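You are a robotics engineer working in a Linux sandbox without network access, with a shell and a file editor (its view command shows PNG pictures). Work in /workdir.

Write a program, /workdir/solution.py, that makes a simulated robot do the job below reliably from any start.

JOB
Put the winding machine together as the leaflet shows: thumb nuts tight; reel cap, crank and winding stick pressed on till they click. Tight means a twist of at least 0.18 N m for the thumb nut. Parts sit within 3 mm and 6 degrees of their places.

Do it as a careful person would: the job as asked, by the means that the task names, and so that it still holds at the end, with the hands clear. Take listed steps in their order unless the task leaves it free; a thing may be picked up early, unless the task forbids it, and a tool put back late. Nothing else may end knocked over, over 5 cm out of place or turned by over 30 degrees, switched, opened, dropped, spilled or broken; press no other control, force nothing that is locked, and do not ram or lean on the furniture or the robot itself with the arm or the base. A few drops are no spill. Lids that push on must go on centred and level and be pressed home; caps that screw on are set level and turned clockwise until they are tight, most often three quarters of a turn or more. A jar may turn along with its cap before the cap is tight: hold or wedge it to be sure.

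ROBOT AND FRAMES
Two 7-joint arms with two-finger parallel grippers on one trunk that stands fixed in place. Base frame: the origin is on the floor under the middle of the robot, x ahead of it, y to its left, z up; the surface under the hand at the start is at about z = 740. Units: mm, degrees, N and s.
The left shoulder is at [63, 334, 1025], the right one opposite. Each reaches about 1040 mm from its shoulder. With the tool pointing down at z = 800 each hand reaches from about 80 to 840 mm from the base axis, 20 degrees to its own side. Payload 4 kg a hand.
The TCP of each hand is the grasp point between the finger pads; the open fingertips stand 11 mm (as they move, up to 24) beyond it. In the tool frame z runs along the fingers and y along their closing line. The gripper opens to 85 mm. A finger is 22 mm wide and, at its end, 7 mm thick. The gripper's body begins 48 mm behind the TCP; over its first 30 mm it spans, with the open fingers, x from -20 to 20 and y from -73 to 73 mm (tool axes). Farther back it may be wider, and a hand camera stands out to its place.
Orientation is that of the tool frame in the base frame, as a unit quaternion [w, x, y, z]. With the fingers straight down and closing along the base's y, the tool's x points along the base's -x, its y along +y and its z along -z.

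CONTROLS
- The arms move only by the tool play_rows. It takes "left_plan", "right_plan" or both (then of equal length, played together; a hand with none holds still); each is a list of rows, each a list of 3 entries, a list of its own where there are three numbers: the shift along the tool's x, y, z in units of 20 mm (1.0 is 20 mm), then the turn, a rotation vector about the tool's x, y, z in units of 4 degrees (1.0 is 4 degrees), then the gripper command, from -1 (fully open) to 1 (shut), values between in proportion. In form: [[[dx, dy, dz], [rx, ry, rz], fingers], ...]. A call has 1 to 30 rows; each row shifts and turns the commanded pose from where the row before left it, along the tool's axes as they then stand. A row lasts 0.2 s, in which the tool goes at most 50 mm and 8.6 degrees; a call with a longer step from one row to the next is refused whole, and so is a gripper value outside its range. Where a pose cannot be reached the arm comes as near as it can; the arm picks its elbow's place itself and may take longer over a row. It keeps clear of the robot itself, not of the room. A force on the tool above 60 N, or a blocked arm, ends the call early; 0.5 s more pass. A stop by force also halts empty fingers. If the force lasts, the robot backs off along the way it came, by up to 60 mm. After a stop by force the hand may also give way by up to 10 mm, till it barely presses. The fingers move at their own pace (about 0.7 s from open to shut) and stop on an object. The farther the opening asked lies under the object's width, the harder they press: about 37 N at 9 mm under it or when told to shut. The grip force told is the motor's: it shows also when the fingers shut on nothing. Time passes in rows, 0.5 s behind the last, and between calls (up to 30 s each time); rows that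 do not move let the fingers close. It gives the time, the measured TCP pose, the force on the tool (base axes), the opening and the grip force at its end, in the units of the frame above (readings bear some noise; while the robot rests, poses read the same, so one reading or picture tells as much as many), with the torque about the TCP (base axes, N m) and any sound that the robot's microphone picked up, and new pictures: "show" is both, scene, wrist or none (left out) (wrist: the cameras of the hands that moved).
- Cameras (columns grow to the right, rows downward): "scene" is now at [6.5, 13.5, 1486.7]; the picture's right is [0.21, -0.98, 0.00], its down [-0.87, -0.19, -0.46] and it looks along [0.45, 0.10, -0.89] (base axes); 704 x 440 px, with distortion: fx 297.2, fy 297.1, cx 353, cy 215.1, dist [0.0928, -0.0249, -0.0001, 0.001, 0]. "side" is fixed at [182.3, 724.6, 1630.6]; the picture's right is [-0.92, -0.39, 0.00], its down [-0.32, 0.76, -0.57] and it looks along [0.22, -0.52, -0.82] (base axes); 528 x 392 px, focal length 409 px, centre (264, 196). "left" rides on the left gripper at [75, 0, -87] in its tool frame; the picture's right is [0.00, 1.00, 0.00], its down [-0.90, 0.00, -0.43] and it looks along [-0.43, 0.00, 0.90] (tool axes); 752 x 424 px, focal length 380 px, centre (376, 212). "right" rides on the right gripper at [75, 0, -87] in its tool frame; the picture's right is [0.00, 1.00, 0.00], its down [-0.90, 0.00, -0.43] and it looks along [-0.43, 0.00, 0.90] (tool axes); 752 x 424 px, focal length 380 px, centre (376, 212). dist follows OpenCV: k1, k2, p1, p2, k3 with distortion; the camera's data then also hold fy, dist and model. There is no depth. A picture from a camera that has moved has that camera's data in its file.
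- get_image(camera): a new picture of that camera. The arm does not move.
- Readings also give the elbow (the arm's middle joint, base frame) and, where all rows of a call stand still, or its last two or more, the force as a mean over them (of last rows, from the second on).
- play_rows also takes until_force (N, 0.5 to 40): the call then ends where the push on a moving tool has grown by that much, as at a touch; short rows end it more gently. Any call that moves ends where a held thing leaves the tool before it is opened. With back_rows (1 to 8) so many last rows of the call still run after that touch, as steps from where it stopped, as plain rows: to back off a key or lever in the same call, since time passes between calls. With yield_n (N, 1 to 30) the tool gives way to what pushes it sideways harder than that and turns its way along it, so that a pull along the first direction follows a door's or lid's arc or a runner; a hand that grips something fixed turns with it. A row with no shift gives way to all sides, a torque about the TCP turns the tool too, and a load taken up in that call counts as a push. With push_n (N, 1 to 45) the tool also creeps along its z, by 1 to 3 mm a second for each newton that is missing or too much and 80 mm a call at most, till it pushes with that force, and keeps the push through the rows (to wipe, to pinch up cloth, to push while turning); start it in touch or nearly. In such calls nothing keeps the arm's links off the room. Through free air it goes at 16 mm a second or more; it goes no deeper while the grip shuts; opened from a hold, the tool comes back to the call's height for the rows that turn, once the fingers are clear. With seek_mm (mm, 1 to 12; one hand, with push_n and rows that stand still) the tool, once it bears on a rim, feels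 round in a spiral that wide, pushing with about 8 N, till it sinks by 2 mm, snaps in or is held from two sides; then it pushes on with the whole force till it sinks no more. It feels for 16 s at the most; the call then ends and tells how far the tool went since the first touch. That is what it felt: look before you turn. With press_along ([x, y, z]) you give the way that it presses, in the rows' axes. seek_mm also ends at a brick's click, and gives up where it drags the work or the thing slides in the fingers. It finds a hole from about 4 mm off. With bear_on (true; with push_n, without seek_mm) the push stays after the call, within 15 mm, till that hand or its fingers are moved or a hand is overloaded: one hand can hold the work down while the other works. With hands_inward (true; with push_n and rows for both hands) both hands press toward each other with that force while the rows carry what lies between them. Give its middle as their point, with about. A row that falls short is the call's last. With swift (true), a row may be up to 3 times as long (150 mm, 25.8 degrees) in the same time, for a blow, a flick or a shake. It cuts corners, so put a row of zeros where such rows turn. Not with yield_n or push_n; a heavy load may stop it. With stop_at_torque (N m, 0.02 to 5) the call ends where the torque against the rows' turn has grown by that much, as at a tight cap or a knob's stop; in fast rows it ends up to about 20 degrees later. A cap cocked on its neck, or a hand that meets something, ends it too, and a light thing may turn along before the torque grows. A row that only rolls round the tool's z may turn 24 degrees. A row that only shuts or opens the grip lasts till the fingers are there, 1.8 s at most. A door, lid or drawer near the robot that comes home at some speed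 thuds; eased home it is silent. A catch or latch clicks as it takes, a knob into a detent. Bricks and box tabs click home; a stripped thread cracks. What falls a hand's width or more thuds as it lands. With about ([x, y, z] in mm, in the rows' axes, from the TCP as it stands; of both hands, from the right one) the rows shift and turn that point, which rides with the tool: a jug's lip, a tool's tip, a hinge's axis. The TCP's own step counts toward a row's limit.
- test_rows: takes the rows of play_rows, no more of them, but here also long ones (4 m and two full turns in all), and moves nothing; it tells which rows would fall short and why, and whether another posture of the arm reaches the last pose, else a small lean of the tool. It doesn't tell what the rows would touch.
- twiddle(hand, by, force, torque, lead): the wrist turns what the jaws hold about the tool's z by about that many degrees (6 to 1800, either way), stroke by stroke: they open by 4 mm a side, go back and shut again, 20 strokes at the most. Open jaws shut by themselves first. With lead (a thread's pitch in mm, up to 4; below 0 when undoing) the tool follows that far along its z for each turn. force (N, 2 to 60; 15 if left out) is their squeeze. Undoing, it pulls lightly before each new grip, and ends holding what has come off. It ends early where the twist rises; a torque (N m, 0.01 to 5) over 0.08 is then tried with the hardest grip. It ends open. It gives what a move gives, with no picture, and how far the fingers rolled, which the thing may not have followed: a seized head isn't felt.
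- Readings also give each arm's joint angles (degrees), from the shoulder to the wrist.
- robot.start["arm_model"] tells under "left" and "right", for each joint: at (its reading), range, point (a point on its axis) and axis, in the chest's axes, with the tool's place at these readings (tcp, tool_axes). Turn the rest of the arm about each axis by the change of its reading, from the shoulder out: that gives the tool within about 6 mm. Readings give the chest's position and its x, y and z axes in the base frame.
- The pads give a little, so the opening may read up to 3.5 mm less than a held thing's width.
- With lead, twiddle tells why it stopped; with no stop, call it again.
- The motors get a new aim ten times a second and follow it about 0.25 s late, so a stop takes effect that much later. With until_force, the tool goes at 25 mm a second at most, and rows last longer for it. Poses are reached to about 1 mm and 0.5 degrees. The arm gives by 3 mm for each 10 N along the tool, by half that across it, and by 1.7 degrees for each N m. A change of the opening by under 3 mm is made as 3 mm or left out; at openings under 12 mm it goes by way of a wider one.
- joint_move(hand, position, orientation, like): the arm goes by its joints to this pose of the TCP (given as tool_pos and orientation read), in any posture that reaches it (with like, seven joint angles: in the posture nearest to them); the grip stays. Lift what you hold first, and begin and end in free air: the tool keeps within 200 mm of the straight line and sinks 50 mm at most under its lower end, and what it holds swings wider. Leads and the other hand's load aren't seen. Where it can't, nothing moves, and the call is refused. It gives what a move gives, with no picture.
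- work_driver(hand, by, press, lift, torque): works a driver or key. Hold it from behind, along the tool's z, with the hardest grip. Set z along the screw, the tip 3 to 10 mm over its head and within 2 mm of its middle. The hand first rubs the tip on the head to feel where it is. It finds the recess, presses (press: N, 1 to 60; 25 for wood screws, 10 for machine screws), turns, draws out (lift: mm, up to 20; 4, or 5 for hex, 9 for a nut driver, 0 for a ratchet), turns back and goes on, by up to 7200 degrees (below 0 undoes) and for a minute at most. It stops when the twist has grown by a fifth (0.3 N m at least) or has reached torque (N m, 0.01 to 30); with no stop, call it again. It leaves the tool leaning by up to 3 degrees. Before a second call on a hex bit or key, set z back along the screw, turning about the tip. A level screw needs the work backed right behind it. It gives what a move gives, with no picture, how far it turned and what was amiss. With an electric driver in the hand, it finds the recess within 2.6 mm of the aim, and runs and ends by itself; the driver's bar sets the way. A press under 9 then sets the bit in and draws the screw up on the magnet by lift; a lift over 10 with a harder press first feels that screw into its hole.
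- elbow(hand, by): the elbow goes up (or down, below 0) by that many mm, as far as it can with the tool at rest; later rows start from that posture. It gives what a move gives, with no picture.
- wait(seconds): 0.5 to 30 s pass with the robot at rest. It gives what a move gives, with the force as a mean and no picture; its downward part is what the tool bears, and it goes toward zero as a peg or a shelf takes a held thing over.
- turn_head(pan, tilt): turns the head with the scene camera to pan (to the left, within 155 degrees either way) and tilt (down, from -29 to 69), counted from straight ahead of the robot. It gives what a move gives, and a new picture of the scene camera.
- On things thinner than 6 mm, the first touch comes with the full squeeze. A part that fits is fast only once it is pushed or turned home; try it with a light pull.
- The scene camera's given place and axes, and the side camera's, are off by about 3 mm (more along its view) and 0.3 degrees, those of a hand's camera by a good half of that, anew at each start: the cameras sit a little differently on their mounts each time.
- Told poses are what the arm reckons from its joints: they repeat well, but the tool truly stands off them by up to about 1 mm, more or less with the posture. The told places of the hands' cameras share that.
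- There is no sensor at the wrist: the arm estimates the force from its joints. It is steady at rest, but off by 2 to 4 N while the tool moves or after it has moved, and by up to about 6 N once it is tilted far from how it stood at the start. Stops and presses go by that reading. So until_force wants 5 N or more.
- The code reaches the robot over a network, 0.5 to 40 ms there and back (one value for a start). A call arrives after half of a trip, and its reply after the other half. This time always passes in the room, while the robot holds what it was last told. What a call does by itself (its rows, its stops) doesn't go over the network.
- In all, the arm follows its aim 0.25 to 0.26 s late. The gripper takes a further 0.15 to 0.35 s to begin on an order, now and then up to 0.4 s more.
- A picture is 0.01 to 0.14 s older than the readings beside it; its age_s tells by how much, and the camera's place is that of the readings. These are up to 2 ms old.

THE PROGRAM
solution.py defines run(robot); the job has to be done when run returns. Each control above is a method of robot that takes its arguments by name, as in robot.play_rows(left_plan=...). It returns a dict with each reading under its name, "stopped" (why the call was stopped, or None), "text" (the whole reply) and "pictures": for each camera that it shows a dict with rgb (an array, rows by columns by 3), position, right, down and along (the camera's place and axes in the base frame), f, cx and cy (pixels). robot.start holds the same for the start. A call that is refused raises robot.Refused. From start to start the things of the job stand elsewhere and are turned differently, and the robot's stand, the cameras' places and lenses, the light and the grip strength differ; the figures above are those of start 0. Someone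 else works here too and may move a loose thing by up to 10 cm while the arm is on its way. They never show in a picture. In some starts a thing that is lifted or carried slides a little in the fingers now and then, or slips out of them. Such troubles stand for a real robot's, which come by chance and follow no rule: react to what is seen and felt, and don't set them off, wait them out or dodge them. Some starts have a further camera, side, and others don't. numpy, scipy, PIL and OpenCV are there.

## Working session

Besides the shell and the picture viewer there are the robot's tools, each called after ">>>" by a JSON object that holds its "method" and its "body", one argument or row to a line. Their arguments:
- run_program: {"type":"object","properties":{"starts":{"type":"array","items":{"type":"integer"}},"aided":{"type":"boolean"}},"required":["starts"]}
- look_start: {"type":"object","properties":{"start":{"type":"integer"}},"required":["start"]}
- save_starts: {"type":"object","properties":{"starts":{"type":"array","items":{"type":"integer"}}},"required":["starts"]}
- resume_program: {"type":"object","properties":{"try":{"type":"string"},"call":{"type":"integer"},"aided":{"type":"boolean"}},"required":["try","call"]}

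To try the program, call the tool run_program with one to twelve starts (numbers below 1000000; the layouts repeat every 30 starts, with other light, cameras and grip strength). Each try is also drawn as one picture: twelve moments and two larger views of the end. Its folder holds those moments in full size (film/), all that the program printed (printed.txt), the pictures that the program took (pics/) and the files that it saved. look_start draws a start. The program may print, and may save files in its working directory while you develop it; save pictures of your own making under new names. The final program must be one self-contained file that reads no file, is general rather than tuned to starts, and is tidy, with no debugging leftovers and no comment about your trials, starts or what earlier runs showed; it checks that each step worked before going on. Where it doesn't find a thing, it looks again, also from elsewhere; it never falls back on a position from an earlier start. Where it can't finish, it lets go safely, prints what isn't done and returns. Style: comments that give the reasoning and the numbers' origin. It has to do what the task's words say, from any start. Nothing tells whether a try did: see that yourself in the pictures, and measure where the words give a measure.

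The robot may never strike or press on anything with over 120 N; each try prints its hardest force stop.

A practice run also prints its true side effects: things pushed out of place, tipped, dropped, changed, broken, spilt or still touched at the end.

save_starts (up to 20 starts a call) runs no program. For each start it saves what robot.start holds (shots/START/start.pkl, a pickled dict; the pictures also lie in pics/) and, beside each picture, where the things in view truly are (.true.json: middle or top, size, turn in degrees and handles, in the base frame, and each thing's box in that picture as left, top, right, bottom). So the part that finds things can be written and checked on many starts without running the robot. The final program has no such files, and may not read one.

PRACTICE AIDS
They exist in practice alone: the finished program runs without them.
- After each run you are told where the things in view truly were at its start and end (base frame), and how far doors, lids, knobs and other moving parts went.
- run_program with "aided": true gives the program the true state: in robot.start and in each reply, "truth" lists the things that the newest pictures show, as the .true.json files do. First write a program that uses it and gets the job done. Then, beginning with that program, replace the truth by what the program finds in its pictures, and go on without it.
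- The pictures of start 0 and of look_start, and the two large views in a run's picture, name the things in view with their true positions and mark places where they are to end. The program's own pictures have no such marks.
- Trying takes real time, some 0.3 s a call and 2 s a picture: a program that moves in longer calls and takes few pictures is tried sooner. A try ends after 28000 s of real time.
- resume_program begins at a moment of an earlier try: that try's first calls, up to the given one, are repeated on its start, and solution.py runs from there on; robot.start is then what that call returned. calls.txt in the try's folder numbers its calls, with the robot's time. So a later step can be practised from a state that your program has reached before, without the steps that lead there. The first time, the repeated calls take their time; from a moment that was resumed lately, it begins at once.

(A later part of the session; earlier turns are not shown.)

```bash
cd /workdir && cat src/i_bench.py src/k_dev.py src/f_things.py
```

```text
# ---------------------------------------------------------------- the table

class GiveUp(Exception):
    """The job cannot be finished."""


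class Bench:
    """What has been found on the table, and the arms' ways over it."""

    def __init__(self, link):
        self.link, self.arms = link, [Arm(link, 'left'), Arm(link, 'right')]
        self.trays, self.fixtures, self.loose = [], [], []
        self.mounted = []       # (kind, pose in the plate's frame)
        self.unseen = []        # what the fingers have met where nothing was known to be
        self.mistaken = []      # doubtful finds that a closer look has not borne out

    def machine(self, arm):
        return [Thing('plate', arm.plate, PLATE)] + [Thing(kind, arm.plate @ pose) for kind, pose in self.mounted]

    def ground(self, arm, without=None):
        things = self.machine(arm) + self.fixtures + self.loose + self.unseen + [Thing('leaflet', arm.plate, LEAFLET)]
        return Ground([thing for thing in things + [Thing('felt', tray, FELT) for tray in self.trays]
                       if thing is not without])

    def floor(self, plan):
        """Heights of the table, the trays and the plate at these places."""
        heights = np.full(plan.shape[:-1], TABLE)
        for pose, half in [(tray, (128, 143)) for tray in self.trays] + [(self.arms[0].plate, PLATE.hi[:2])]:
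            heights[(np.abs((plan - pose.t[:2]) @ pose.R[:2, :2]) < half).all(-1)] = pose.t[2]
        return heights

    def nearest_arms(self, point):
        return sorted(self.arms, key=lambda arm: np.linalg.norm(point - arm.shoulder))

    def travel(self, arm, goal):
        """Up, across with the hand upright and 10 mm over everything, and slowly
        down to goal, feeling for obstacles. The other arm makes way first."""
        for other in self.arms:
            if other is not arm and np.linalg.norm(other.aim.t - other.parking.t) > 20:
                self.travel(other, other.parking)
        # The tallest loose part is the stick, and it may have been moved to anywhere.
        ceiling = 10 + max([TABLE + TRAY_FLOOR + MODELS['stick'].hi[2]]
                           + [TABLE + PLATE_THICKNESS + pose.t[2] + MODELS[kind].hi[2] for kind, pose in self.mounted])
        points = hand_points(round(arm.opening), round(max(arm.asked, arm.opening)))
        if arm.load:
            points = np.vstack([points, arm.load.pose(arm.load.model.skin)])
        way = [arm.aim, upright(arm.aim), upright(goal), goal]
        swept = [pose for a, b in zip(way, way[1:]) for pose in arm.path(a, b, np.inf)] + way[:1]
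        height = ceiling - min((points @ pose.R[2]).min() for pose in swept)
        way = [arm.within_reach(Pose([*pose.t[:2], max(height, pose.t[2])], pose.R)) for pose in way]
        stopped = arm.move(*way)
        if not stopped and np.linalg.norm(way[-1].t - goal.t) > 0.01:
            stopped = arm.move(goal, step=5, until_force=BUMP)
        if stopped:
            log('travel stopped', arm.pose.t.round(), goal.t.round(), short(self.link))  # DEV
            place = arm.pose.t
            if 'other arm' in stopped:      # from there it is only let go toward its own side
                arm.move(arm.aim.shifted((10, 90 * arm.side, 30)), step=49)
            if 'out of reach' in stopped:
                # In trying, it may have wound itself into another posture. A move by
                # the joints undoes that, but needs free air all round.
                arm.barred.append(goal)
                arm.move(arm.aim.shifted((height - arm.aim.t[2] + 60) * UP))
                arm.move(Pose((430, arm.aim.t[1], 1080), arm.aim.R))
                if arm.pose.t[2] > height + 50:
                    arm.take_posture(arm.parking)
            raise Trouble(f'the {arm.name} arm was stopped on its way ({stopped})', place)

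    def overviews(self, arm, place):
        """Pictures in which to seek something large: the head's first one, then new ones from elsewhere."""
        yield View(self.link.robot.start['pictures']['scene'])
        for yaw in (0, 90):
            self.travel(arm, arm.within_reach(Pose([*place[:2], 1080], pointing_down(yaw * arm.side))))
            yield arm.look()
        self.travel(arm, arm.parking)
        yield View(self.link.call('turn_head', pan=heading(place), tilt=55)['pictures']['scene'])

    def find_plate(self, arm):
        """Finds the plate, which lies crosswise ahead, and calibrates the arm's camera on it."""
        ahead = np.array([560, 0, TABLE + PLATE_THICKNESS])
        for overview in self.overviews(arm, ahead):
            rough, _ = find_patch(overview, greenness, (280, 130), ahead, 350, range(-120, -59, 3))
            views = []
            for yaw in (200, 110, 20):
                R = pointing_down(yaw * arm.side)
                self.travel(arm, arm.within_reach(Pose(rough.t + 115 * UP + 10 * R[:, 0], R)))
                views.append(arm.look())
            mount_error, plate, support = calibrate(views, rough)
            log('plate', arm.name, mount_error.t.round(1), plate.t.round(1), round(heading(plate.R[:, 0]), 2), round(support, 2))  # DEV
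            if support > 0.6:
                arm.mount_error, arm.plate = mount_error, plate
                return
        raise GiveUp('the base plate was not found')

    def plate_in(self, arm, view):
        """The plate as a picture shows it. The arm's error changes with its posture, and this takes it out."""
        view.blockers += [(thing.model, thing.pose) for thing in self.machine(arm)[1:]]
        return fit(PLATE, arm.plate, [view], freedom(1, 1, 0.2, 0, 0, 0.3), (3, 2, 1.5))

    def find_tray(self, arm):
        """Finds the tray on the arm's side of the plate. Gives a sweep of it and of the table beside it."""
        beside = arm.plate((-310 * arm.side, -10, TRAY_FLOOR - PLATE_THICKNESS))
        for overview in self.overviews(arm, beside):
            rough, _ = find_patch(overview, greyness, (240, 266), beside, 90, range(-114, -65, 2))
            area = rough @ level(-30 * arm.side, 0, 0)
            views = self.photograph(arm, area)
            tray = locate(FELT, rough, views)
            log('tray', arm.name, tray.t.round(1), round(edge_support(FELT, tray, views), 2))  # DEV
            if edge_support(FELT, tray, views) > 0.4:
                felt = tray([(x, y, 0) for x in range(-110, 111, 11) for y in range(-120, 121, 12)])
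                colours = np.vstack([sample(view.rgb, view.project(felt)[None])[0][view.sees(felt)] for view in views])
                arm.grey = np.median(log_colour(colours), 0)
                for view in views:
                    view.grey = arm.grey
                self.trays.append(tray)
                self.fixtures.append(Thing('tray', tray, RIM))
                return self.sweep(arm, area, views)
        raise GiveUp(f'the {arm.name} tray was not found')

    def photograph(self, arm, area):
        """Five overlapping pictures along the x of an area, from the robot's middle outward."""
        views, arm.asked = [], 85
        for outward in range(-130, 191, 80):
            R = pointing_down(heading(area.R[:, 0]) + 90 + 90 * arm.side)
            self.travel(arm, arm.within_reach(Pose(area((-arm.side * outward, 0, 150)), R)))
            views.append(arm.look())
        return views

    def sweep(self, arm, area, views):
        """What at least two of those pictures show."""
        for view in views:
            view.blockers += [(thing.model, thing.pose) for thing in self.machine(arm)[1:]]
        corners = area([(-arm.side * outward, y, 0) for outward in (-180, 240) for y in (-170, 200)])
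        return Sweep(views, corners.min(0), corners.max(0), self.floor)

    def take_stock(self, arm, sweeps):
        """Seeks in the sweeps the parts that are unaccounted for."""
        missing = KIT - Counter([thing.kind for thing in self.loose] + [kind for kind, _ in self.mounted])
        for thing in recognise(sweeps, missing, self.machine(arm) + self.fixtures + self.loose + self.mistaken):
            self.loose.append(self.grounded(thing))
            (len(missing) < 8 or thing.score < .5 or thing.tilt > 3) and log('found', thing.kind, thing.middle.round(), round(thing.tilt), round(thing.score, 2))  # DEV
            on_trestles = thing.kind == 'bridge bar' and thing.pose.t[2] > TABLE + TRAY_FLOOR + 9
            if on_trestles and all(other.kind != 'trestle' for other in self.fixtures):
                self.fixtures += [Thing('trestle', thing.pose @ level(x, 0, -TRESTLE.hi[2]), TRESTLE) for x in (-40, 40)]

    def grounded(self, thing):
        """Sets a part that is seen at about floor height exactly on the floor, which is known better."""
        corners = thing.pose(np.vstack([solid.vertices() for solid in thing.model.solids]))
        gap = (corners[:, 2] - self.floor(corners[:, :2])).min()
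        if -4.5 < gap < 2:      # a tray's floor is 5 mm over the table
            thing.pose = thing.pose.shifted(-gap * UP)
        return thing

    def measure(self, thing, views):
        """Fits a known loose part to new pictures. Shine on its steel can draw a crank's
        fit askew, so it is taken to lie flat unless they clearly say otherwise."""
        reaches = (8, 5, 3, 2, 1.5)
        if 0.2 < thing.measure(views, 3, reaches).score < LIKELY:
            thing.polish(views)
        if thing.kind == 'crank' and not thing.standing:
            stance = max((plan.stance for plan in ways_to_rest('crank')), key=lambda pose: pose.R[2] @ thing.pose.R[2])
            flat = level(*thing.middle[:2], self.floor(thing.middle[None, :2])[0], heading(thing.pose.R[:, 0])) @ stance
            flat = fit(thing.model, flat, views, freedom(3, 3, 0.5, 0, 0, 3), reaches)
            if Thing('crank', flat).judge(views).score > thing.score - 0.06:
                thing.pose = flat
        return self.grounded(thing)

    def get_bearings(self):
        sweeps = []
        for arm in self.arms:       # elbows up, from whatever posture they were left in
            if not any(arm.take_posture(Pose((x, y * arm.side, 1080), pointing_down(yaw * arm.side)))
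                       for x, y in ((330, 600), (380, 380), (480, 200)) for yaw in (90, 0, 180)):
                raise GiveUp(f'the {arm.name} arm cannot take its working posture')
        for arm in self.arms:
            self.find_plate(arm)
            sweeps.append(self.find_tray(arm))
        self.take_stock(self.arms[0], sweeps)

    def survey(self, place):
        """Looks the table over round a place, forgets what is no longer there and seeks what is missing."""
        arm = self.nearest_arms(place)[0]
        u, v, _ = arm.plate.local(place)
        area = arm.plate @ level(u, np.clip(v, -90, 30), 0)     # clear of the leaflet, and over the table
        sweep = self.sweep(arm, area, self.photograph(arm, area))
        self.loose = [thing for thing in self.loose if sum(view.sees(thing.middle[None])[0] for view in sweep.views) < 3
                      or self.measure(thing, sweep.views).score > LIKELY]
        self.take_stock(arm, [sweep])

    def find(self, kind):
        """The loose parts of a kind. If none is known, the table is searched, then searched from other places."""
        plate = self.arms[0].plate
        places = [plate((u, v, 0)) for v, us in ((-40, (-320, 0, 320)), (30, (-160, 160, -480, 480)), (-90, (-250, 0, 250)))
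                  for u in us]
        while not (things := [thing for thing in self.loose if thing.kind == kind]):
            if not places:
                raise GiveUp(f'no {kind} was found')
            if len(places) == 3:    # the close look may have been the one that erred
                self.mistaken = []
            self.survey(places.pop(0))
        return things

    def resting_places(self, ground, kind, standing):
        """Free poses in which to set a part down for a while, standing or lying:
        on the table before the plate, where both arms reach, or in a tray."""
        spots = [self.arms[0].plate((u, v, -PLATE_THICKNESS)) for u in (0, -60, 60) for v in (-115, -145)]
        spots += [tray((x, y, 0)) for tray in self.trays for x in (-60, 0, 60) for y in (-70, 0)]
        if not standing:
            stances = [plan.stance for plan in ways_to_rest(kind) if 20 < angle_between(plan.stance.R[:, 2], UP) < 160]
            poses = [level(*spot, yaw) @ stance for spot in spots for yaw in range(0, 360, 30) for stance in stances]
        elif kind == 'crank':
            # It tips over on a flat floor, so its arm is laid on a tray's rim, which is 1 mm too high for it.
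            poses = [tray @ level(0, 0, 0, yaw) @ Pose((inside - 33, along, 0.2), turn((0, 1, 0), -1.4))
                     for tray in self.trays for yaw, inside in ((0, 125), (90, 140), (180, 125), (270, 140))
                     for along in range(-90, 91, 30)]
        else:
            poses = [level(*spot, yaw) for spot in spots for yaw in range(0, 360, 30)]
        return [pose for pose in poses if ground.room(pose.shifted(2.5 * UP), MODELS[kind].skin) == 5]
import time  # DEV
LOG = []  # DEV
def log(*a, quiet=False):  # DEV
    line = ' '.join(str(x) for x in a).replace('np.float64', '')  # DEV
    with open('log.txt', 'a') as f: f.write(f'{CALLS[0]:4d} {line}\n')  # DEV
    if a[0] in ('END',): print(line, 'wall', round(time.time() - T0))  # DEV
T0 = time.time(); CALLS = [0]  # DEV
def short(L):  # DEV
    t = L.reading['text']  # DEV
    return ' | '.join(l[:110] for l in t.split('\n') if not l.startswith(('left_', 'right_', 't:', 'chest', 'head', 'truth', 'left joints', 'right joints')))[:300]  # DEV

def true(L, thing):  # DEV
    T = L.reading.get('truth')  # DEV
    if not T: return ''  # DEV
    t = min(T, key=lambda t: np.linalg.norm(np.array(t['centre']) - thing.middle))  # DEV
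    return f"TRUE {t['name'][-6:]} {(np.array(t['centre']) - thing.middle).round(1)} " + ' '.join(f'{k}={t[k]}' for k in ('tilt', 'yaw') if k in t and (t['tilt'] if k == 'tilt' else 'crank' in t['name'] or 'bar' in t['name']))  # DEV

def final(job):  # DEV
    if 'truth' not in job.link.robot.start: return  # DEV
    arm = job.bench.nearest_arms(job.bench.arms[0].plate.t)[0]  # DEV
    seen = {}  # DEV
    for t in job.link.call('get_image', camera='scene')['truth']:  # DEV
        p = arm.plate.local(t['centre']); k = NAMES_.get(t['name'], t['name'])  # DEV
        if k in MODELS:  # DEV
            e = min((p - seat(MODELS[k].middle) for _, kind, seat in STEPS if kind == k), key=np.linalg.norm)  # DEV
            log('FINAL', k, e.round(1), t['tilt'], t['yaw'] if k in ('crank', 'bridge bar') else '')  # DEV
NAMES_ = {'spacer sleeve': 'sleeve', 'tension disc': 'disc', 'tension spring': 'spring', 'strip reel': 'reel', 'guide roller': 'roller', 'reel cap': 'cap', 'hand crank': 'crank', 'winding stick': 'stick'}  # DEV


# ---------------------------------------------------------------- loose parts

KIT = Counter({'spindle wheel': 1, 'idler wheel': 1, 'drive wheel': 1, 'sleeve': 2, 'bridge bar': 1, 'thumb nut': 3,
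               'disc': 2, 'spring': 1, 'roller': 1, 'reel': 1, 'stick': 1, 'crank': 1, 'cap': 1, 'block': 1})
REVERSIBLE = {'sleeve', 'spring', 'roller', 'reel', 'idler wheel', 'bridge bar', 'block'}   # alike at both ends
ROUND = set(KIT) - {'bridge bar', 'crank', 'block'}
LIKELY, SURE = 0.35, 0.46      # scores: look-alikes seldom reach the first, real parts seldom miss the second


def resting(model, R, lift=0.0):
    """The pose in which the model, turned by R, rests on z = lift with its middle over the origin."""
    lowest = min((solid.vertices() @ R[2]).min() for solid in model.solids)
    return Pose(-(R @ model.middle) * [1, 1, 0] + (lift - lowest) * UP, R)


@lru_cache(None)
def ways_to_rest(kind):
    """The plans of a part, one for each way in which it can rest."""
    model = MODELS[kind]

    def all_round(R, span, step, lift=0.0):
        return Plan(model, resting(model, R, lift), np.arange(0, span, step))

    if kind == 'block':
        return [all_round(np.eye(3), 180, 10)]
    if kind == 'bridge bar':
        return [all_round(np.eye(3), 180, 2, lift) for lift in (TRESTLE.hi[2], 0)]
    if kind == 'crank':     # lying, its thin knob sinks by 4 degrees
        return [all_round(R, 360, 10) for R in [np.eye(3)] + [turn((0, 1, 0), 4) @ turn((1, 0, 0), a) for a in (90, -90)]]
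    # A turned part rests on a side of its profile's hull that lies under its middle.
    profile = np.vstack([np.column_stack([sign * solid.r, solid.z]) for solid in model.solids for sign in (1, -1)])
    hull = profile[ConvexHull(profile).vertices]
    plans = [all_round(np.eye(3), 1, 1)]
    if kind in ('thumb nut', 'disc', 'cap'):
        plans.append(all_round(turn((0, 1, 0), 180), 1, 1))
    for a, b in zip(hull, np.roll(hull, -1, 0)):
        along = ([0, model.skin[:, 2].mean()] - a) @ (b - a) / ((b - a) @ (b - a))
        if b[1] - a[1] > 4 and 0 < along < 1:
            R = turn((0, 1, 0), 90 + math.degrees(math.atan2(a[0] - b[0], b[1] - a[1])))
            plans.append(all_round(R, 180 if kind in REVERSIBLE else 360, 15))
    return plans


class Thing:
    def __init__(self, kind, pose, model=None):
        self.kind, self.pose, self.model = kind, pose, model or MODELS[kind]
        self.score = self.evidence = 1.0

    @property
    def middle(self):
        return self.pose(self.model.middle)

    @property
    def tilt(self):
        return angle_between(self.pose.R[:, 2], UP)

    @property
    def standing(self):
        return self.tilt < 20 or (self.kind in REVERSIBLE and self.tilt > 160)

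    def overlaps(self, other):
        """Whether the two cannot both be there: they share room, or this one is all but hidden under the other."""
        if np.linalg.norm(self.middle - other.middle) > self.model.radius + other.model.radius:
            return False
        core, other_core = (a.pose(a.model.skin - 2.5 * a.model.normals) for a in (self, other))
        return (other.model.contains(other.pose.local(core)).mean() > 0.05
                or self.model.contains(self.pose.local(other_core)).mean() > 0.05
                or other.model.hides(other.pose.local(core), other.pose.local(self.middle + 1000 * UP)).mean() > 0.6)

    def measure(self, views, shift=2.0, reaches=(4, 3, 2, 1.5), askew=False):
        """Fits the pose to the pictures and scores the match."""
        if askew or self.kind == 'crank' or 8 < self.tilt < 172:
            free = freedom(shift, shift, 1, 4, 4, 5)
        else:
            free = freedom(shift, shift, 0.7, 0, 0, 0 if self.kind in ROUND else 3)
        self.pose = fit(self.model, self.pose, views, free, reaches)
        return self.judge(views)

    def judge(self, views):
        """Colours and edges of all directions must match, and in more than one
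        picture: rims, wood grain and shadows can mimic a part's long sides, or
        its look from one side. A large shape that matches is better evidence
        than a small one, which may be a piece of another."""
        shown = sum(view.sees(self.pose(self.model.skin[::5])).mean() for view in views)
        self.score = (edge_support(self.model, self.pose, views, weakest=True) * min(1.0, shown / 1.5)
                      * colour_support(self.model, self.pose, views) ** 0.3)
        self.evidence = (self.score - 0.25) * len(self.model.skin) ** 0.25
        return self

    def polish(self, views, rounds=20):
        """A part that leans on something rests in none of the expected ways,
        and its fit sticks at a near miss. So fit again from poses round about."""
        for jolt in np.random.default_rng(0).normal(size=(rounds, 6)):
            trial = Thing(self.kind, self.pose.twisted(freedom(2, 2, 1.5, 7, 7, 7) @ jolt, self.middle))
            if trial.measure(views, askew=True).score > self.score + 0.01:
                self.pose, self.score, self.evidence = trial.pose, trial.score, trial.evidence
        return self


def recognise(sweeps, wanted, known):
    """The parts that the sweeps show, at most as many of each kind as wanted.
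    Kinds not found clearly at first are sought more widely among the rest."""
    found, chosen = [], []
    for breadth in (1, 8):
        sure = [thing for thing in chosen if thing.score > SURE]
        for kind, count in (wanted - Counter(thing.kind for thing in sure)).items():
            tried = []
            for sweep in sweeps:
                allowed = ~sweep.covered(known + sure)
                tried += [(Thing(kind, pose).measure(sweep.views), sweep.views)
                          for plan in ways_to_rest(kind) for pose in sweep.peaks(plan, allowed, count + breadth)]
            tried = sorted((pair for pair in tried if not any(pair[0].overlaps(other) for other in known + sure)),
                           key=lambda pair: -pair[0].score)
            for thing, views in tried[:3] if breadth > 1 or kind == 'crank' else ():
                if thing.score > 0.13 and (thing.score < SURE or thing.tilt > 20):
                    thing.polish(views)
            found += [thing for thing, _ in tried]
        chosen = []
        for thing in sorted(found, key=lambda thing: -thing.evidence):
            if (thing.score > LIKELY and sum(other.kind == thing.kind for other in chosen) < wanted[thing.kind]
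                    and not any(thing.overlaps(other) for other in chosen)):
                chosen.append(thing)
    recognise.found = found  # DEV
    return chosen
```

```bash
cd /workdir && cat src/e_find.py src/h_plan.py
```

```text
# ---------------------------------------------------------------- finding things

def greenness(rgb):
    r, g, b = np.moveaxis(rgb + 5, -1, 0)
    return np.minimum((g - r) / (g + r) + (g - b) / (g + b), 0.25)


def greyness(rgb):
    """High on the trays' felt, low on wood."""
    r, _, b = np.moveaxis(rgb + 5, -1, 0)
    return np.minimum((b - r) / (b + r), 0.1)


def find_patch(view, colour, size, around, reach, yaws):
    """The level rectangle of that size within reach of a point that stands out
    most from its border in the colour measure. Gives its pose and contrast."""
    cell, border = 3.0, 4                               # mm, cells
    inner = np.round(np.array(size) / cell / 2).astype(int) * 2 + 1
    outer = inner + 2 * border
    ticks = np.arange(-reach - max(size) / 2 - 20, reach + max(size) / 2 + 21, cell)
    grid = np.stack([*np.meshgrid(ticks, ticks), np.zeros((len(ticks),) * 2)], -1)
    measure, best = colour(cv2.GaussianBlur(view.rgb.astype(np.float32), (0, 0), 0.8)), (None, -np.inf)
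    for yaw in yaws:
        frame = level(*around, yaw)
        top_view = sample(measure, view.project(frame(grid)))
        inside, whole = (cv2.boxFilter(top_view, -1, tuple(map(int, k)), normalize=False) for k in (inner, outer))
        contrast = inside / inner.prod() - (whole - inside) / (outer.prod() - inner.prod())
        contrast[np.abs(grid).max(-1) > reach] = -np.inf
        at = np.unravel_index(contrast.argmax(), contrast.shape)
        if contrast[at] > best[1]:
            best = (Pose(frame(grid[at]), frame.R), contrast[at])
    return best


# The kit's colours against the trays' felt, which serves as a grey card: mean
# and spread of log brightness, log red/green and log green/blue.
COLOURS = {'black': ((-1.0, 0.04, 0.02), (0.55, 0.13, 0.13)), 'steel': ((0.4, 0.04, 0.05), (0.8, 0.08, 0.08)),
           'white': ((0.75, 0.05, 0.1), (0.35, 0.07, 0.08)), 'wood': ((0.25, 0.29, 0.36), (0.65, 0.08, 0.1)),
           'pink': ((0.0, 0.53, -0.12), (0.6, 0.18, 0.16)), 'brass': ((0.0, 0.27, 0.84), (0.6, 0.07, 0.2)),
           'yellow': ((0.1, 0.2, 1.1), (0.55, 0.06, 0.22)), 'red': ((0.0, 0.84, 0.09), (0.5, 0.2, 0.09)),
           'blue': ((-0.4, -0.3, -0.36), (0.6, 0.18, 0.16))}


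def log_colour(rgb):
    logs = np.log(rgb + 4)
    return np.stack([logs.mean(-1), logs[..., 0] - logs[..., 1], logs[..., 1] - logs[..., 2]], -1)


def likeness(colours, name):
    mean, spread = np.array(COLOURS[name], np.float32)
    return 1 / (1 + (((colours - mean) / spread) ** 2).sum(-1) / 4) ** 2


def colour_support(model, pose, views):
    """How well the pictures show the model's colours where it should be (0..1)."""
    matches = []
    for view in views:
        shown = model.facing(pose.local(view.camera.t))
        shown = shown[view.sees(pose(model.skin[shown]))]
        if len(shown):
            colours = log_colour(sample(view.rgb, view.project(pose(model.skin[shown]))[None])[0]) - view.grey
            matches += [likeness(colours[model.colours[shown] == name], name) for name in set(model.colours[shown])]
    return float(np.concatenate(matches).mean()) if matches else 0.0


class Plan:
    """A model resting in one stance, as cameras above it see it: its roughly
    level edges and its coloured skin. yaws are the headings worth trying."""

    def __init__(self, model, stance, yaws):
        self.stance, self.yaws = stance, yaws
        eyes = stance.local(stance(model.middle) + [(x, y, 1000) for x in (-300, 300) for y in (-300, 300)])
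        points, tangents, weights = (np.concatenate(column) for column in zip(*map(model.edges, eyes)))
        tangents = tangents @ stance.R.T
        keep = np.random.default_rng(0).permutation(np.flatnonzero((np.abs(tangents[:, 2]) < 0.7) & (weights == 1)))
        self.edges, self.headings = stance(points[keep]), np.degrees(np.arctan2(tangents[keep, 1], tangents[keep, 0]))
        shown = model.facing(eyes.mean(0))
        self.skin, self.colours = stance(model.skin[shown]), model.colours[shown]


class Sweep:
    """Pictures of an area, laid onto level planes at several heights over its
    floor. What truly lies at a plane's height falls on the same spot in all
    the pictures, so a shape's plan can be tried everywhere at once."""

    CELL, LAYER, DIRECTIONS = 1.5, 4.0, 12      # mm, mm, per half turn

    def __init__(self, views, lo, hi, floor):
        self.views, self.lo, self.layers = views, np.array(lo[:2], float), {}
        counts = np.ceil((np.array(hi[:2]) - self.lo) / self.CELL).astype(int)
        ticks = [start + (np.arange(2 * n) - 0.5) * self.CELL / 2 for start, n in zip(self.lo, counts)]
        plan = np.stack(np.meshgrid(*ticks), -1)
        self.ground = np.concatenate([plan, floor(plan)[..., None]], -1)
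        self.shape = tuple(counts[::-1])
        self.places = self.ground[::2, ::2] + [self.CELL / 4, self.CELL / 4, 0]

    def coarse(self, image):
        return cv2.resize(image, self.shape[::-1], interpolation=cv2.INTER_AREA)

    def layer(self, k):
        """Maps of how well plane k shows each edge direction and each colour, in
        per cent. They come from the pictures' mean colour and mean edge field
        (clearness, turned by twice the angle of the slope)."""
        if k not in self.layers:
            total, weight = np.zeros((*self.shape, 5), np.float32), np.zeros(self.shape, np.float32)
            for view in self.views:
                uv = view.project(self.ground + k * self.LAYER * UP).astype(np.float32)
                tones = sample(view.tones, uv)
                gx, gy = (cv2.Sobel(tones, -1, i, 1 - i) / (4 * (tones[..., :1] + 15)) for i in (1, 0))
                xx, xy, yy = (np.einsum('ijk,ijk->ij', a, b) for a, b in ((gx, gx), (gx, gy), (gy, gy)))
                field = self.coarse(np.stack([xx - yy, 2 * xy], -1) / (xx + yy + 0.09 ** 2)[..., None])
                colour = log_colour(self.coarse(sample(view.rgb, uv))) - view.grey
                seen = self.coarse(sample(view.open_area(), uv)) > 0.99
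                total += np.concatenate([field, colour], -1) * seen[..., None]
                weight += seen
            mean = total / np.maximum(weight, 1)[..., None]
            maps = {name: likeness(mean[..., 2:], name) for name in COLOURS}
            for direction in range(self.DIRECTIONS):
                twice = 2 * math.pi * direction / self.DIRECTIONS
                maps[direction] = -math.cos(twice) * mean[..., 0] - math.sin(twice) * mean[..., 1]
            self.layers[k] = {feature: np.round(100 * match).astype(np.int8) for feature, match in maps.items()}
        return self.layers[k]

    def gather(self, points, features, most):
        """For each cell, the mean match of the features at the points' offsets from it."""
        total, (rows, columns) = np.zeros(self.shape, np.int16), self.shape
        chosen = np.linspace(0, len(points) - 1, min(most, len(points))).astype(int)
        for i, (dx, dy, k) in zip(chosen, np.round(points[chosen] / [self.CELL, self.CELL, self.LAYER]).astype(int)):
            if abs(dx) < columns and abs(dy) < rows:
                total[max(-dy, 0):rows - max(dy, 0), max(-dx, 0):columns - max(dx, 0)] += self.layer(k)[features[i]][
                    max(dy, 0):rows + min(dy, 0), max(dx, 0):columns + min(dx, 0)]
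        return total / np.float32(100 * len(chosen))

    def edge_score(self, plan, yaw, most=100):
        directions = np.round((plan.headings + yaw) / 180 * self.DIRECTIONS).astype(int) % self.DIRECTIONS
        return self.gather(plan.edges @ turn(UP, yaw).T, directions, most)

    def colour_score(self, plan, yaw):
        return self.gather(plan.skin @ turn(UP, yaw).T, plan.colours, 30)

    def covered(self, things):
        """The cells on which these things stand."""
        return np.any([thing.model.contains(thing.pose.local(self.places + height * UP), 1.5)
                       for thing in things for height in (4, 16)], 0)

    def peaks(self, plan, allowed, count):
        """The likeliest poses of a shape."""
        best, yaws = np.zeros(self.shape, np.float32), np.zeros(self.shape)
        for yaw in plan.yaws:
            score = self.edge_score(plan, yaw) * (self.colour_score(plan, yaw) + 0.2) * allowed
            yaws[score > best], best = yaw, np.maximum(best, score)
        for _ in range(count):
            cell = np.unravel_index(best.argmax(), self.shape)
            if best[cell] > 0.03:
                yield level(*self.places[cell], yaws[cell]) @ plan.stance
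            best[np.linalg.norm(self.places - self.places[cell], axis=-1) < 9] = 0


def locate(model, guess, views, reach=25, turns=4):
    """Searches round a rough, level pose for a large thing, then fits it."""
    corners = guess(model.skin)
    sweep = Sweep(views, corners.min(0) - reach, corners.max(0) + reach,
                  lambda plan: np.full(plan.shape[:-1], guess.t[2]))
    near = np.linalg.norm(sweep.places - guess.t, axis=-1) < reach
    plan, found = Plan(model, Pose(), heading(guess.R[:, 0]) + np.arange(-turns, turns + 1)), []
    for yaw in plan.yaws:
        score = np.where(near, sweep.edge_score(plan, yaw, 300), -1)
        found.append((score.max(), level(*sweep.places[np.unravel_index(score.argmax(), score.shape)], yaw)))
    rough = max(found, key=lambda f: f[0])[1]
    ray = unit(rough.t - views[0].camera.t)     # a camera is off most along its view
    fitted = [fit(model, rough.shifted(d * ray), views, freedom(3, 3, 3, 0, 0, 1), (5, 3, 2, 1.5)) for d in (-6, 0, 6)]
    return max(fitted, key=lambda pose: edge_support(model, pose, views))


def calibrate(views, plate):
    """Finds how a hand camera sits on its mount, and the plate's pose, from
    pictures of the plate taken with the hand turned different ways."""
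    on_table = freedom(10, 10, 0, 0, 0, 2)
    on_mount = freedom(1.5, 1.5, 3, 0.2, 0.2, 0.2)      # as stated for these cameras
    of_arm = freedom(0.25, 0.25, 0.25, 0.04, 0.04, 0.04)    # the arm's own error from pose to pose
    seen = [locate(PLATE, plate, [view]) for view in views]
    unknowns, placed = np.zeros(12 + 6 * len(views)), plate
    for reach in (3, 4, 2, 1.5, 1.5):
        rows = []
        for k, (view, near) in enumerate(zip(views, seen)):
            points, tangents, weights = view.edges(PLATE, near)
            normal, offset, clear = view.find_edges(points, tangents, reach)
            offset += ((view.project(points) - view.project(placed(near.local(points)))) * normal).sum(1)
            A = np.zeros((len(points), len(unknowns)))
            A[:, :6] = view.jacobian(points, normal, placed.t) @ on_table
            A[:, 6:12] = -view.jacobian(points, normal, view.camera.t) @ np.kron(np.eye(2), view.camera.R) @ on_mount
            A[:, 12 + 6 * k:18 + 6 * k] = -view.jacobian(points, normal, view.tool.t) @ of_arm
            rows.append((A, offset, weights * clear))
        A, b, w = (np.concatenate(column) for column in zip(*rows))
        unknowns += robust_solve(A, b, w, 4 if reach == 3 else 0.7 * reach, unknowns)
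        placed = plate.twisted(on_table @ unknowns[:6], plate.t)
        mount_error = Pose().twisted(on_mount @ unknowns[6:12], np.zeros(3))
        for k, view in enumerate(views):
            view.camera = (view.told @ mount_error).twisted(of_arm @ unknowns[12 + 6 * k:18 + 6 * k], view.tool.t)
        seen = [placed] * len(views)
    return mount_error, placed, min(edge_support(PLATE, placed, [view]) for view in views)



# ---------------------------------------------------------------- planning a move

def top_of(thing):
    return max(thing.pose(solid.vertices())[:, 2].max() for solid in thing.model.solids)


class Ground:
    """Height maps of all that stands on the table, in 1 mm cells, with things
    widened by 0 to 4 mm. The hand comes and goes vertically, so it is clear
    on its whole way if it ends above them."""

    CORNER, SIZE = np.array([100, -850]), np.array([900, 1700])

    def __init__(self, things):
        heights = np.full(self.SIZE[::-1], 10 * TABLE, np.uint16)      # in tenths of a mm
        solids = [thing.pose(solid.vertices()) for thing in things for solid in thing.model.solids]
        for corners in sorted(solids, key=lambda corners: corners[:, 2].max()):
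            hull = cv2.convexHull(np.round((corners[:, :2] - self.CORNER) * 16).astype(np.int32))
            cv2.fillConvexPoly(heights, hull, round(10 * corners[:, 2].max()), shift=4)
        self.maps = [cv2.dilate(heights, cv2.getStructuringElement(cv2.MORPH_ELLIPSE, (k, k))) for k in (1, 3, 5, 7, 9)]

    def heights(self, points, widened=0):
        i, j = np.clip(np.round(points[:, :2] - self.CORNER).astype(int), 0, self.SIZE - 1).T
        return self.maps[widened][j, i] / 10

    def room(self, pose, points):
        """Roughly the millimetres to spare beside the points: 0 to 5. They must pass 1.2 mm over things."""
        for some in (points[:150], points):
            placed = pose(some)
            if (placed[:, 2] < self.heights(placed) + 1.2).any():
                return 0
        return 1 + sum(bool((placed[:, 2] > self.heights(placed, k) + 1.2).all()) for k in (1, 2, 3, 4))


# Where a part may be gripped: a frame in which the fingers close along y, the
# width there, and from where to where along that frame's z it is so wide.
OWN = Pose()
GRIPS = {'spindle wheel': [(OWN, 12, 18, 46)], 'drive wheel': [(OWN, 12, 18, 46)], 'idler wheel': [(OWN, 38, 3, 13)],
         'sleeve': [(OWN, 18, 4, 20)], 'bridge bar': [(OWN, 28, 0, 8)], 'thumb nut': [(OWN, 25.5, 5, 13)],
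         'disc': [(OWN, 26, 2, 7)], 'spring': [(OWN, 13, 3, 16)], 'roller': [(OWN, 20, 2, 24)],
         'reel': [(OWN, 50, 2, 26)], 'cap': [(OWN, 18, 4, 13)], 'stick': [(OWN, 28, 3, 12)],
         'crank': [(OWN, 19, 2, 13),
                   (level(36, 0, 0, 90), 14, 17, 34),                                       # by its knob
                   (Pose((0, 0, 6.75), np.roll(np.eye(3), 1, 0)), 13.5, -8, 8)]}            # by its hub's faces
GAPE = 10.0     # mm by which the fingers come and go wider than the part


class Hold:
    """A way to hold a part: the TCP's pose in the part's frame, and how good a grip that is."""

    def __init__(self, kind, hand, width, merit):
        self.kind, self.hand, self.width, self.merit = kind, hand, width, merit
        self.points = hand_points(width + 2, width + GAPE)

    @cached_property
    def fits(self):
        """Whether the pads alone touch the part."""
        return not MODELS[self.kind].contains(self.hand(self.points), 0.7).any()


@lru_cache(None)
def holds(kind, lean):
    """The holds in which the hand leans by so many degrees from a grip's axis,
    in families of one orientation, the best of each first."""
    families = []
    for frame, width, low, high in GRIPS[kind] if lean else GRIPS[kind][:1]:
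        line, tip = np.outer(np.arange(low, high + 0.1, 0.5), UP), tip_reach(width)
        for flip in (0, 180) if lean or kind not in ROUND else (0,):
            R, family = turn((0, 1, 0), lean) @ pointing_down(flip), []
            # A nut must be held in the middle to be turned.
            for across in (0,) if kind == 'thumb nut' and not lean else (0, -3, 3, -6, 6):
                for depth in range(-9, 22):
                    hand = Pose(((low + high) // 2 + 0.5) * UP - R @ (across, 0, tip - depth), R)
                    x, _, z = hand.local(line).T
                    contact = 0.5 * ((np.abs(x) < 10) & (z < tip - 0.4) & (z > tip - 34)).sum()     # on the pads
                    if contact >= 3.5:
                        merit = 1.5 * math.log(contact) - 0.15 * abs(across) - 0.01 * depth
                        family.append(Hold(kind, frame @ hand, width, merit))
            families.append(sorted(family, key=lambda hold: -hold.merit))
    return families


class Load(Thing):
    """A part in a hand. Its pose is in the tool's frame."""

    def __init__(self, kind, pose, hold):
        super().__init__(kind, pose)
        self.hold = hold

    def find_in(self, view):
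        """The part may have slid down or swung about the line of closing."""
        free = freedom(0.7, 0.1, 0.7, 0.2, 1, 0 if self.kind in ROUND else 1, axes=view.tool.R)
        tries = [fit(self.model, (view.tool @ self.pose).shifted(-slide * UP), [view], free) for slide in (0, 2, 4, 7)]
        supports = [edge_support(self.model, pose, [view]) for pose in tries]
        best = int(np.argmax(np.array(supports) - [0, 0.05, 0.07, 0.09]))
        log('   slides', np.round(supports, 2), (view.tool.local(tries[best].t) - self.pose.t).round(1))  # DEV
        if supports[best] > 0.4:
            self.pose = view.tool.inverse() @ tries[best]


def alike(kind, pose, step):
    """The poses in which a part looks just the same."""
    poses = [pose]
    if kind in REVERSIBLE:
        poses.append(pose @ Pose(MODELS[kind].hi[2] * UP, turn((0, 1, 0), 180)))
    if kind == 'bridge bar':
        poses += [p @ level(0, 0, 0, 180) for p in poses]
    if kind in ROUND:       # lying, one of them has its x straight up
        return [p @ level(0, 0, 0, heading(p.R[2]) * (abs(p.R[2, 2]) < 0.999) + yaw)
                for p in poses for yaw in range(0, 360, step)]
    return poses


# An arm, with a hold, takes a thing from the pose start to the pose goal.
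Move = namedtuple('Move', 'arm thing hold start goal worth')


def reachable(arm, poses, hand, least_slack):
    """Those of a part's poses at which the arm can hold it so, there and
    above, each with its ease, the easiest first. Beyond 60 degrees of tilt the
    hand's body comes too close to the table."""
    rated = []
    for pose in poses:
        tool = pose @ hand
        tilt = angle_between(tool.R[:, 2], -UP)
        if tilt < 60 and (slack := min(arm.slack(tool), arm.slack(tool.shifted(35 * UP)))) > least_slack:
            twist = abs(wrap(heading(tool.R[:, 1]) - 90 - 90 * arm.side))
            across = max(0, -arm.side * tool.t[1])      # into the other arm's half
            rated.append((math.log(min(slack, 25)) - twist / 300 - tilt / 100 - across / 200, pose))
    return sorted(rated, key=lambda pair: -pair[0])


def roomiest(ground, hold, rated):
    """The best of the rated poses for a hold, as (room, ease, pose)."""
    best = (0, -np.inf, None)
    for ease, pose in rated:
        if 5 + ease <= best[0] + best[1]:
            break
        room = ground.room(pose @ hold.hand, hold.points)
        if room and room + ease > best[0] + best[1]:
            best = (room, ease, pose)
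    return best


def best_move(arm, ground, thing, goals, leans, least_room, least_slack):
    """The best way for an arm to bring a thing to one of the goals, or None."""
    starts, best = alike(thing.kind, thing.pose, 5), None
    for family in (family for lean in leans for family in holds(thing.kind, lean)):
        picks = reachable(arm, starts, family[0].hand, least_slack)
        puts = reachable(arm, goals, family[0].hand, least_slack) if picks else []
        for hold in family if puts else ():
            if best and hold.merit + 5 + picks[0][0] + puts[0][0] <= best.worth:
                break
            pick_room, pick_ease, start = roomiest(ground, hold, picks)
            if pick_room >= least_room and hold.fits:
                put_room, put_ease, goal = roomiest(ground, hold, puts)
                worth = hold.merit + min(pick_room, put_room) + pick_ease + put_ease
                if put_room >= least_room and (not best or worth > best.worth):
                    best = Move(arm, thing, hold, start, goal, worth)
    return best
```

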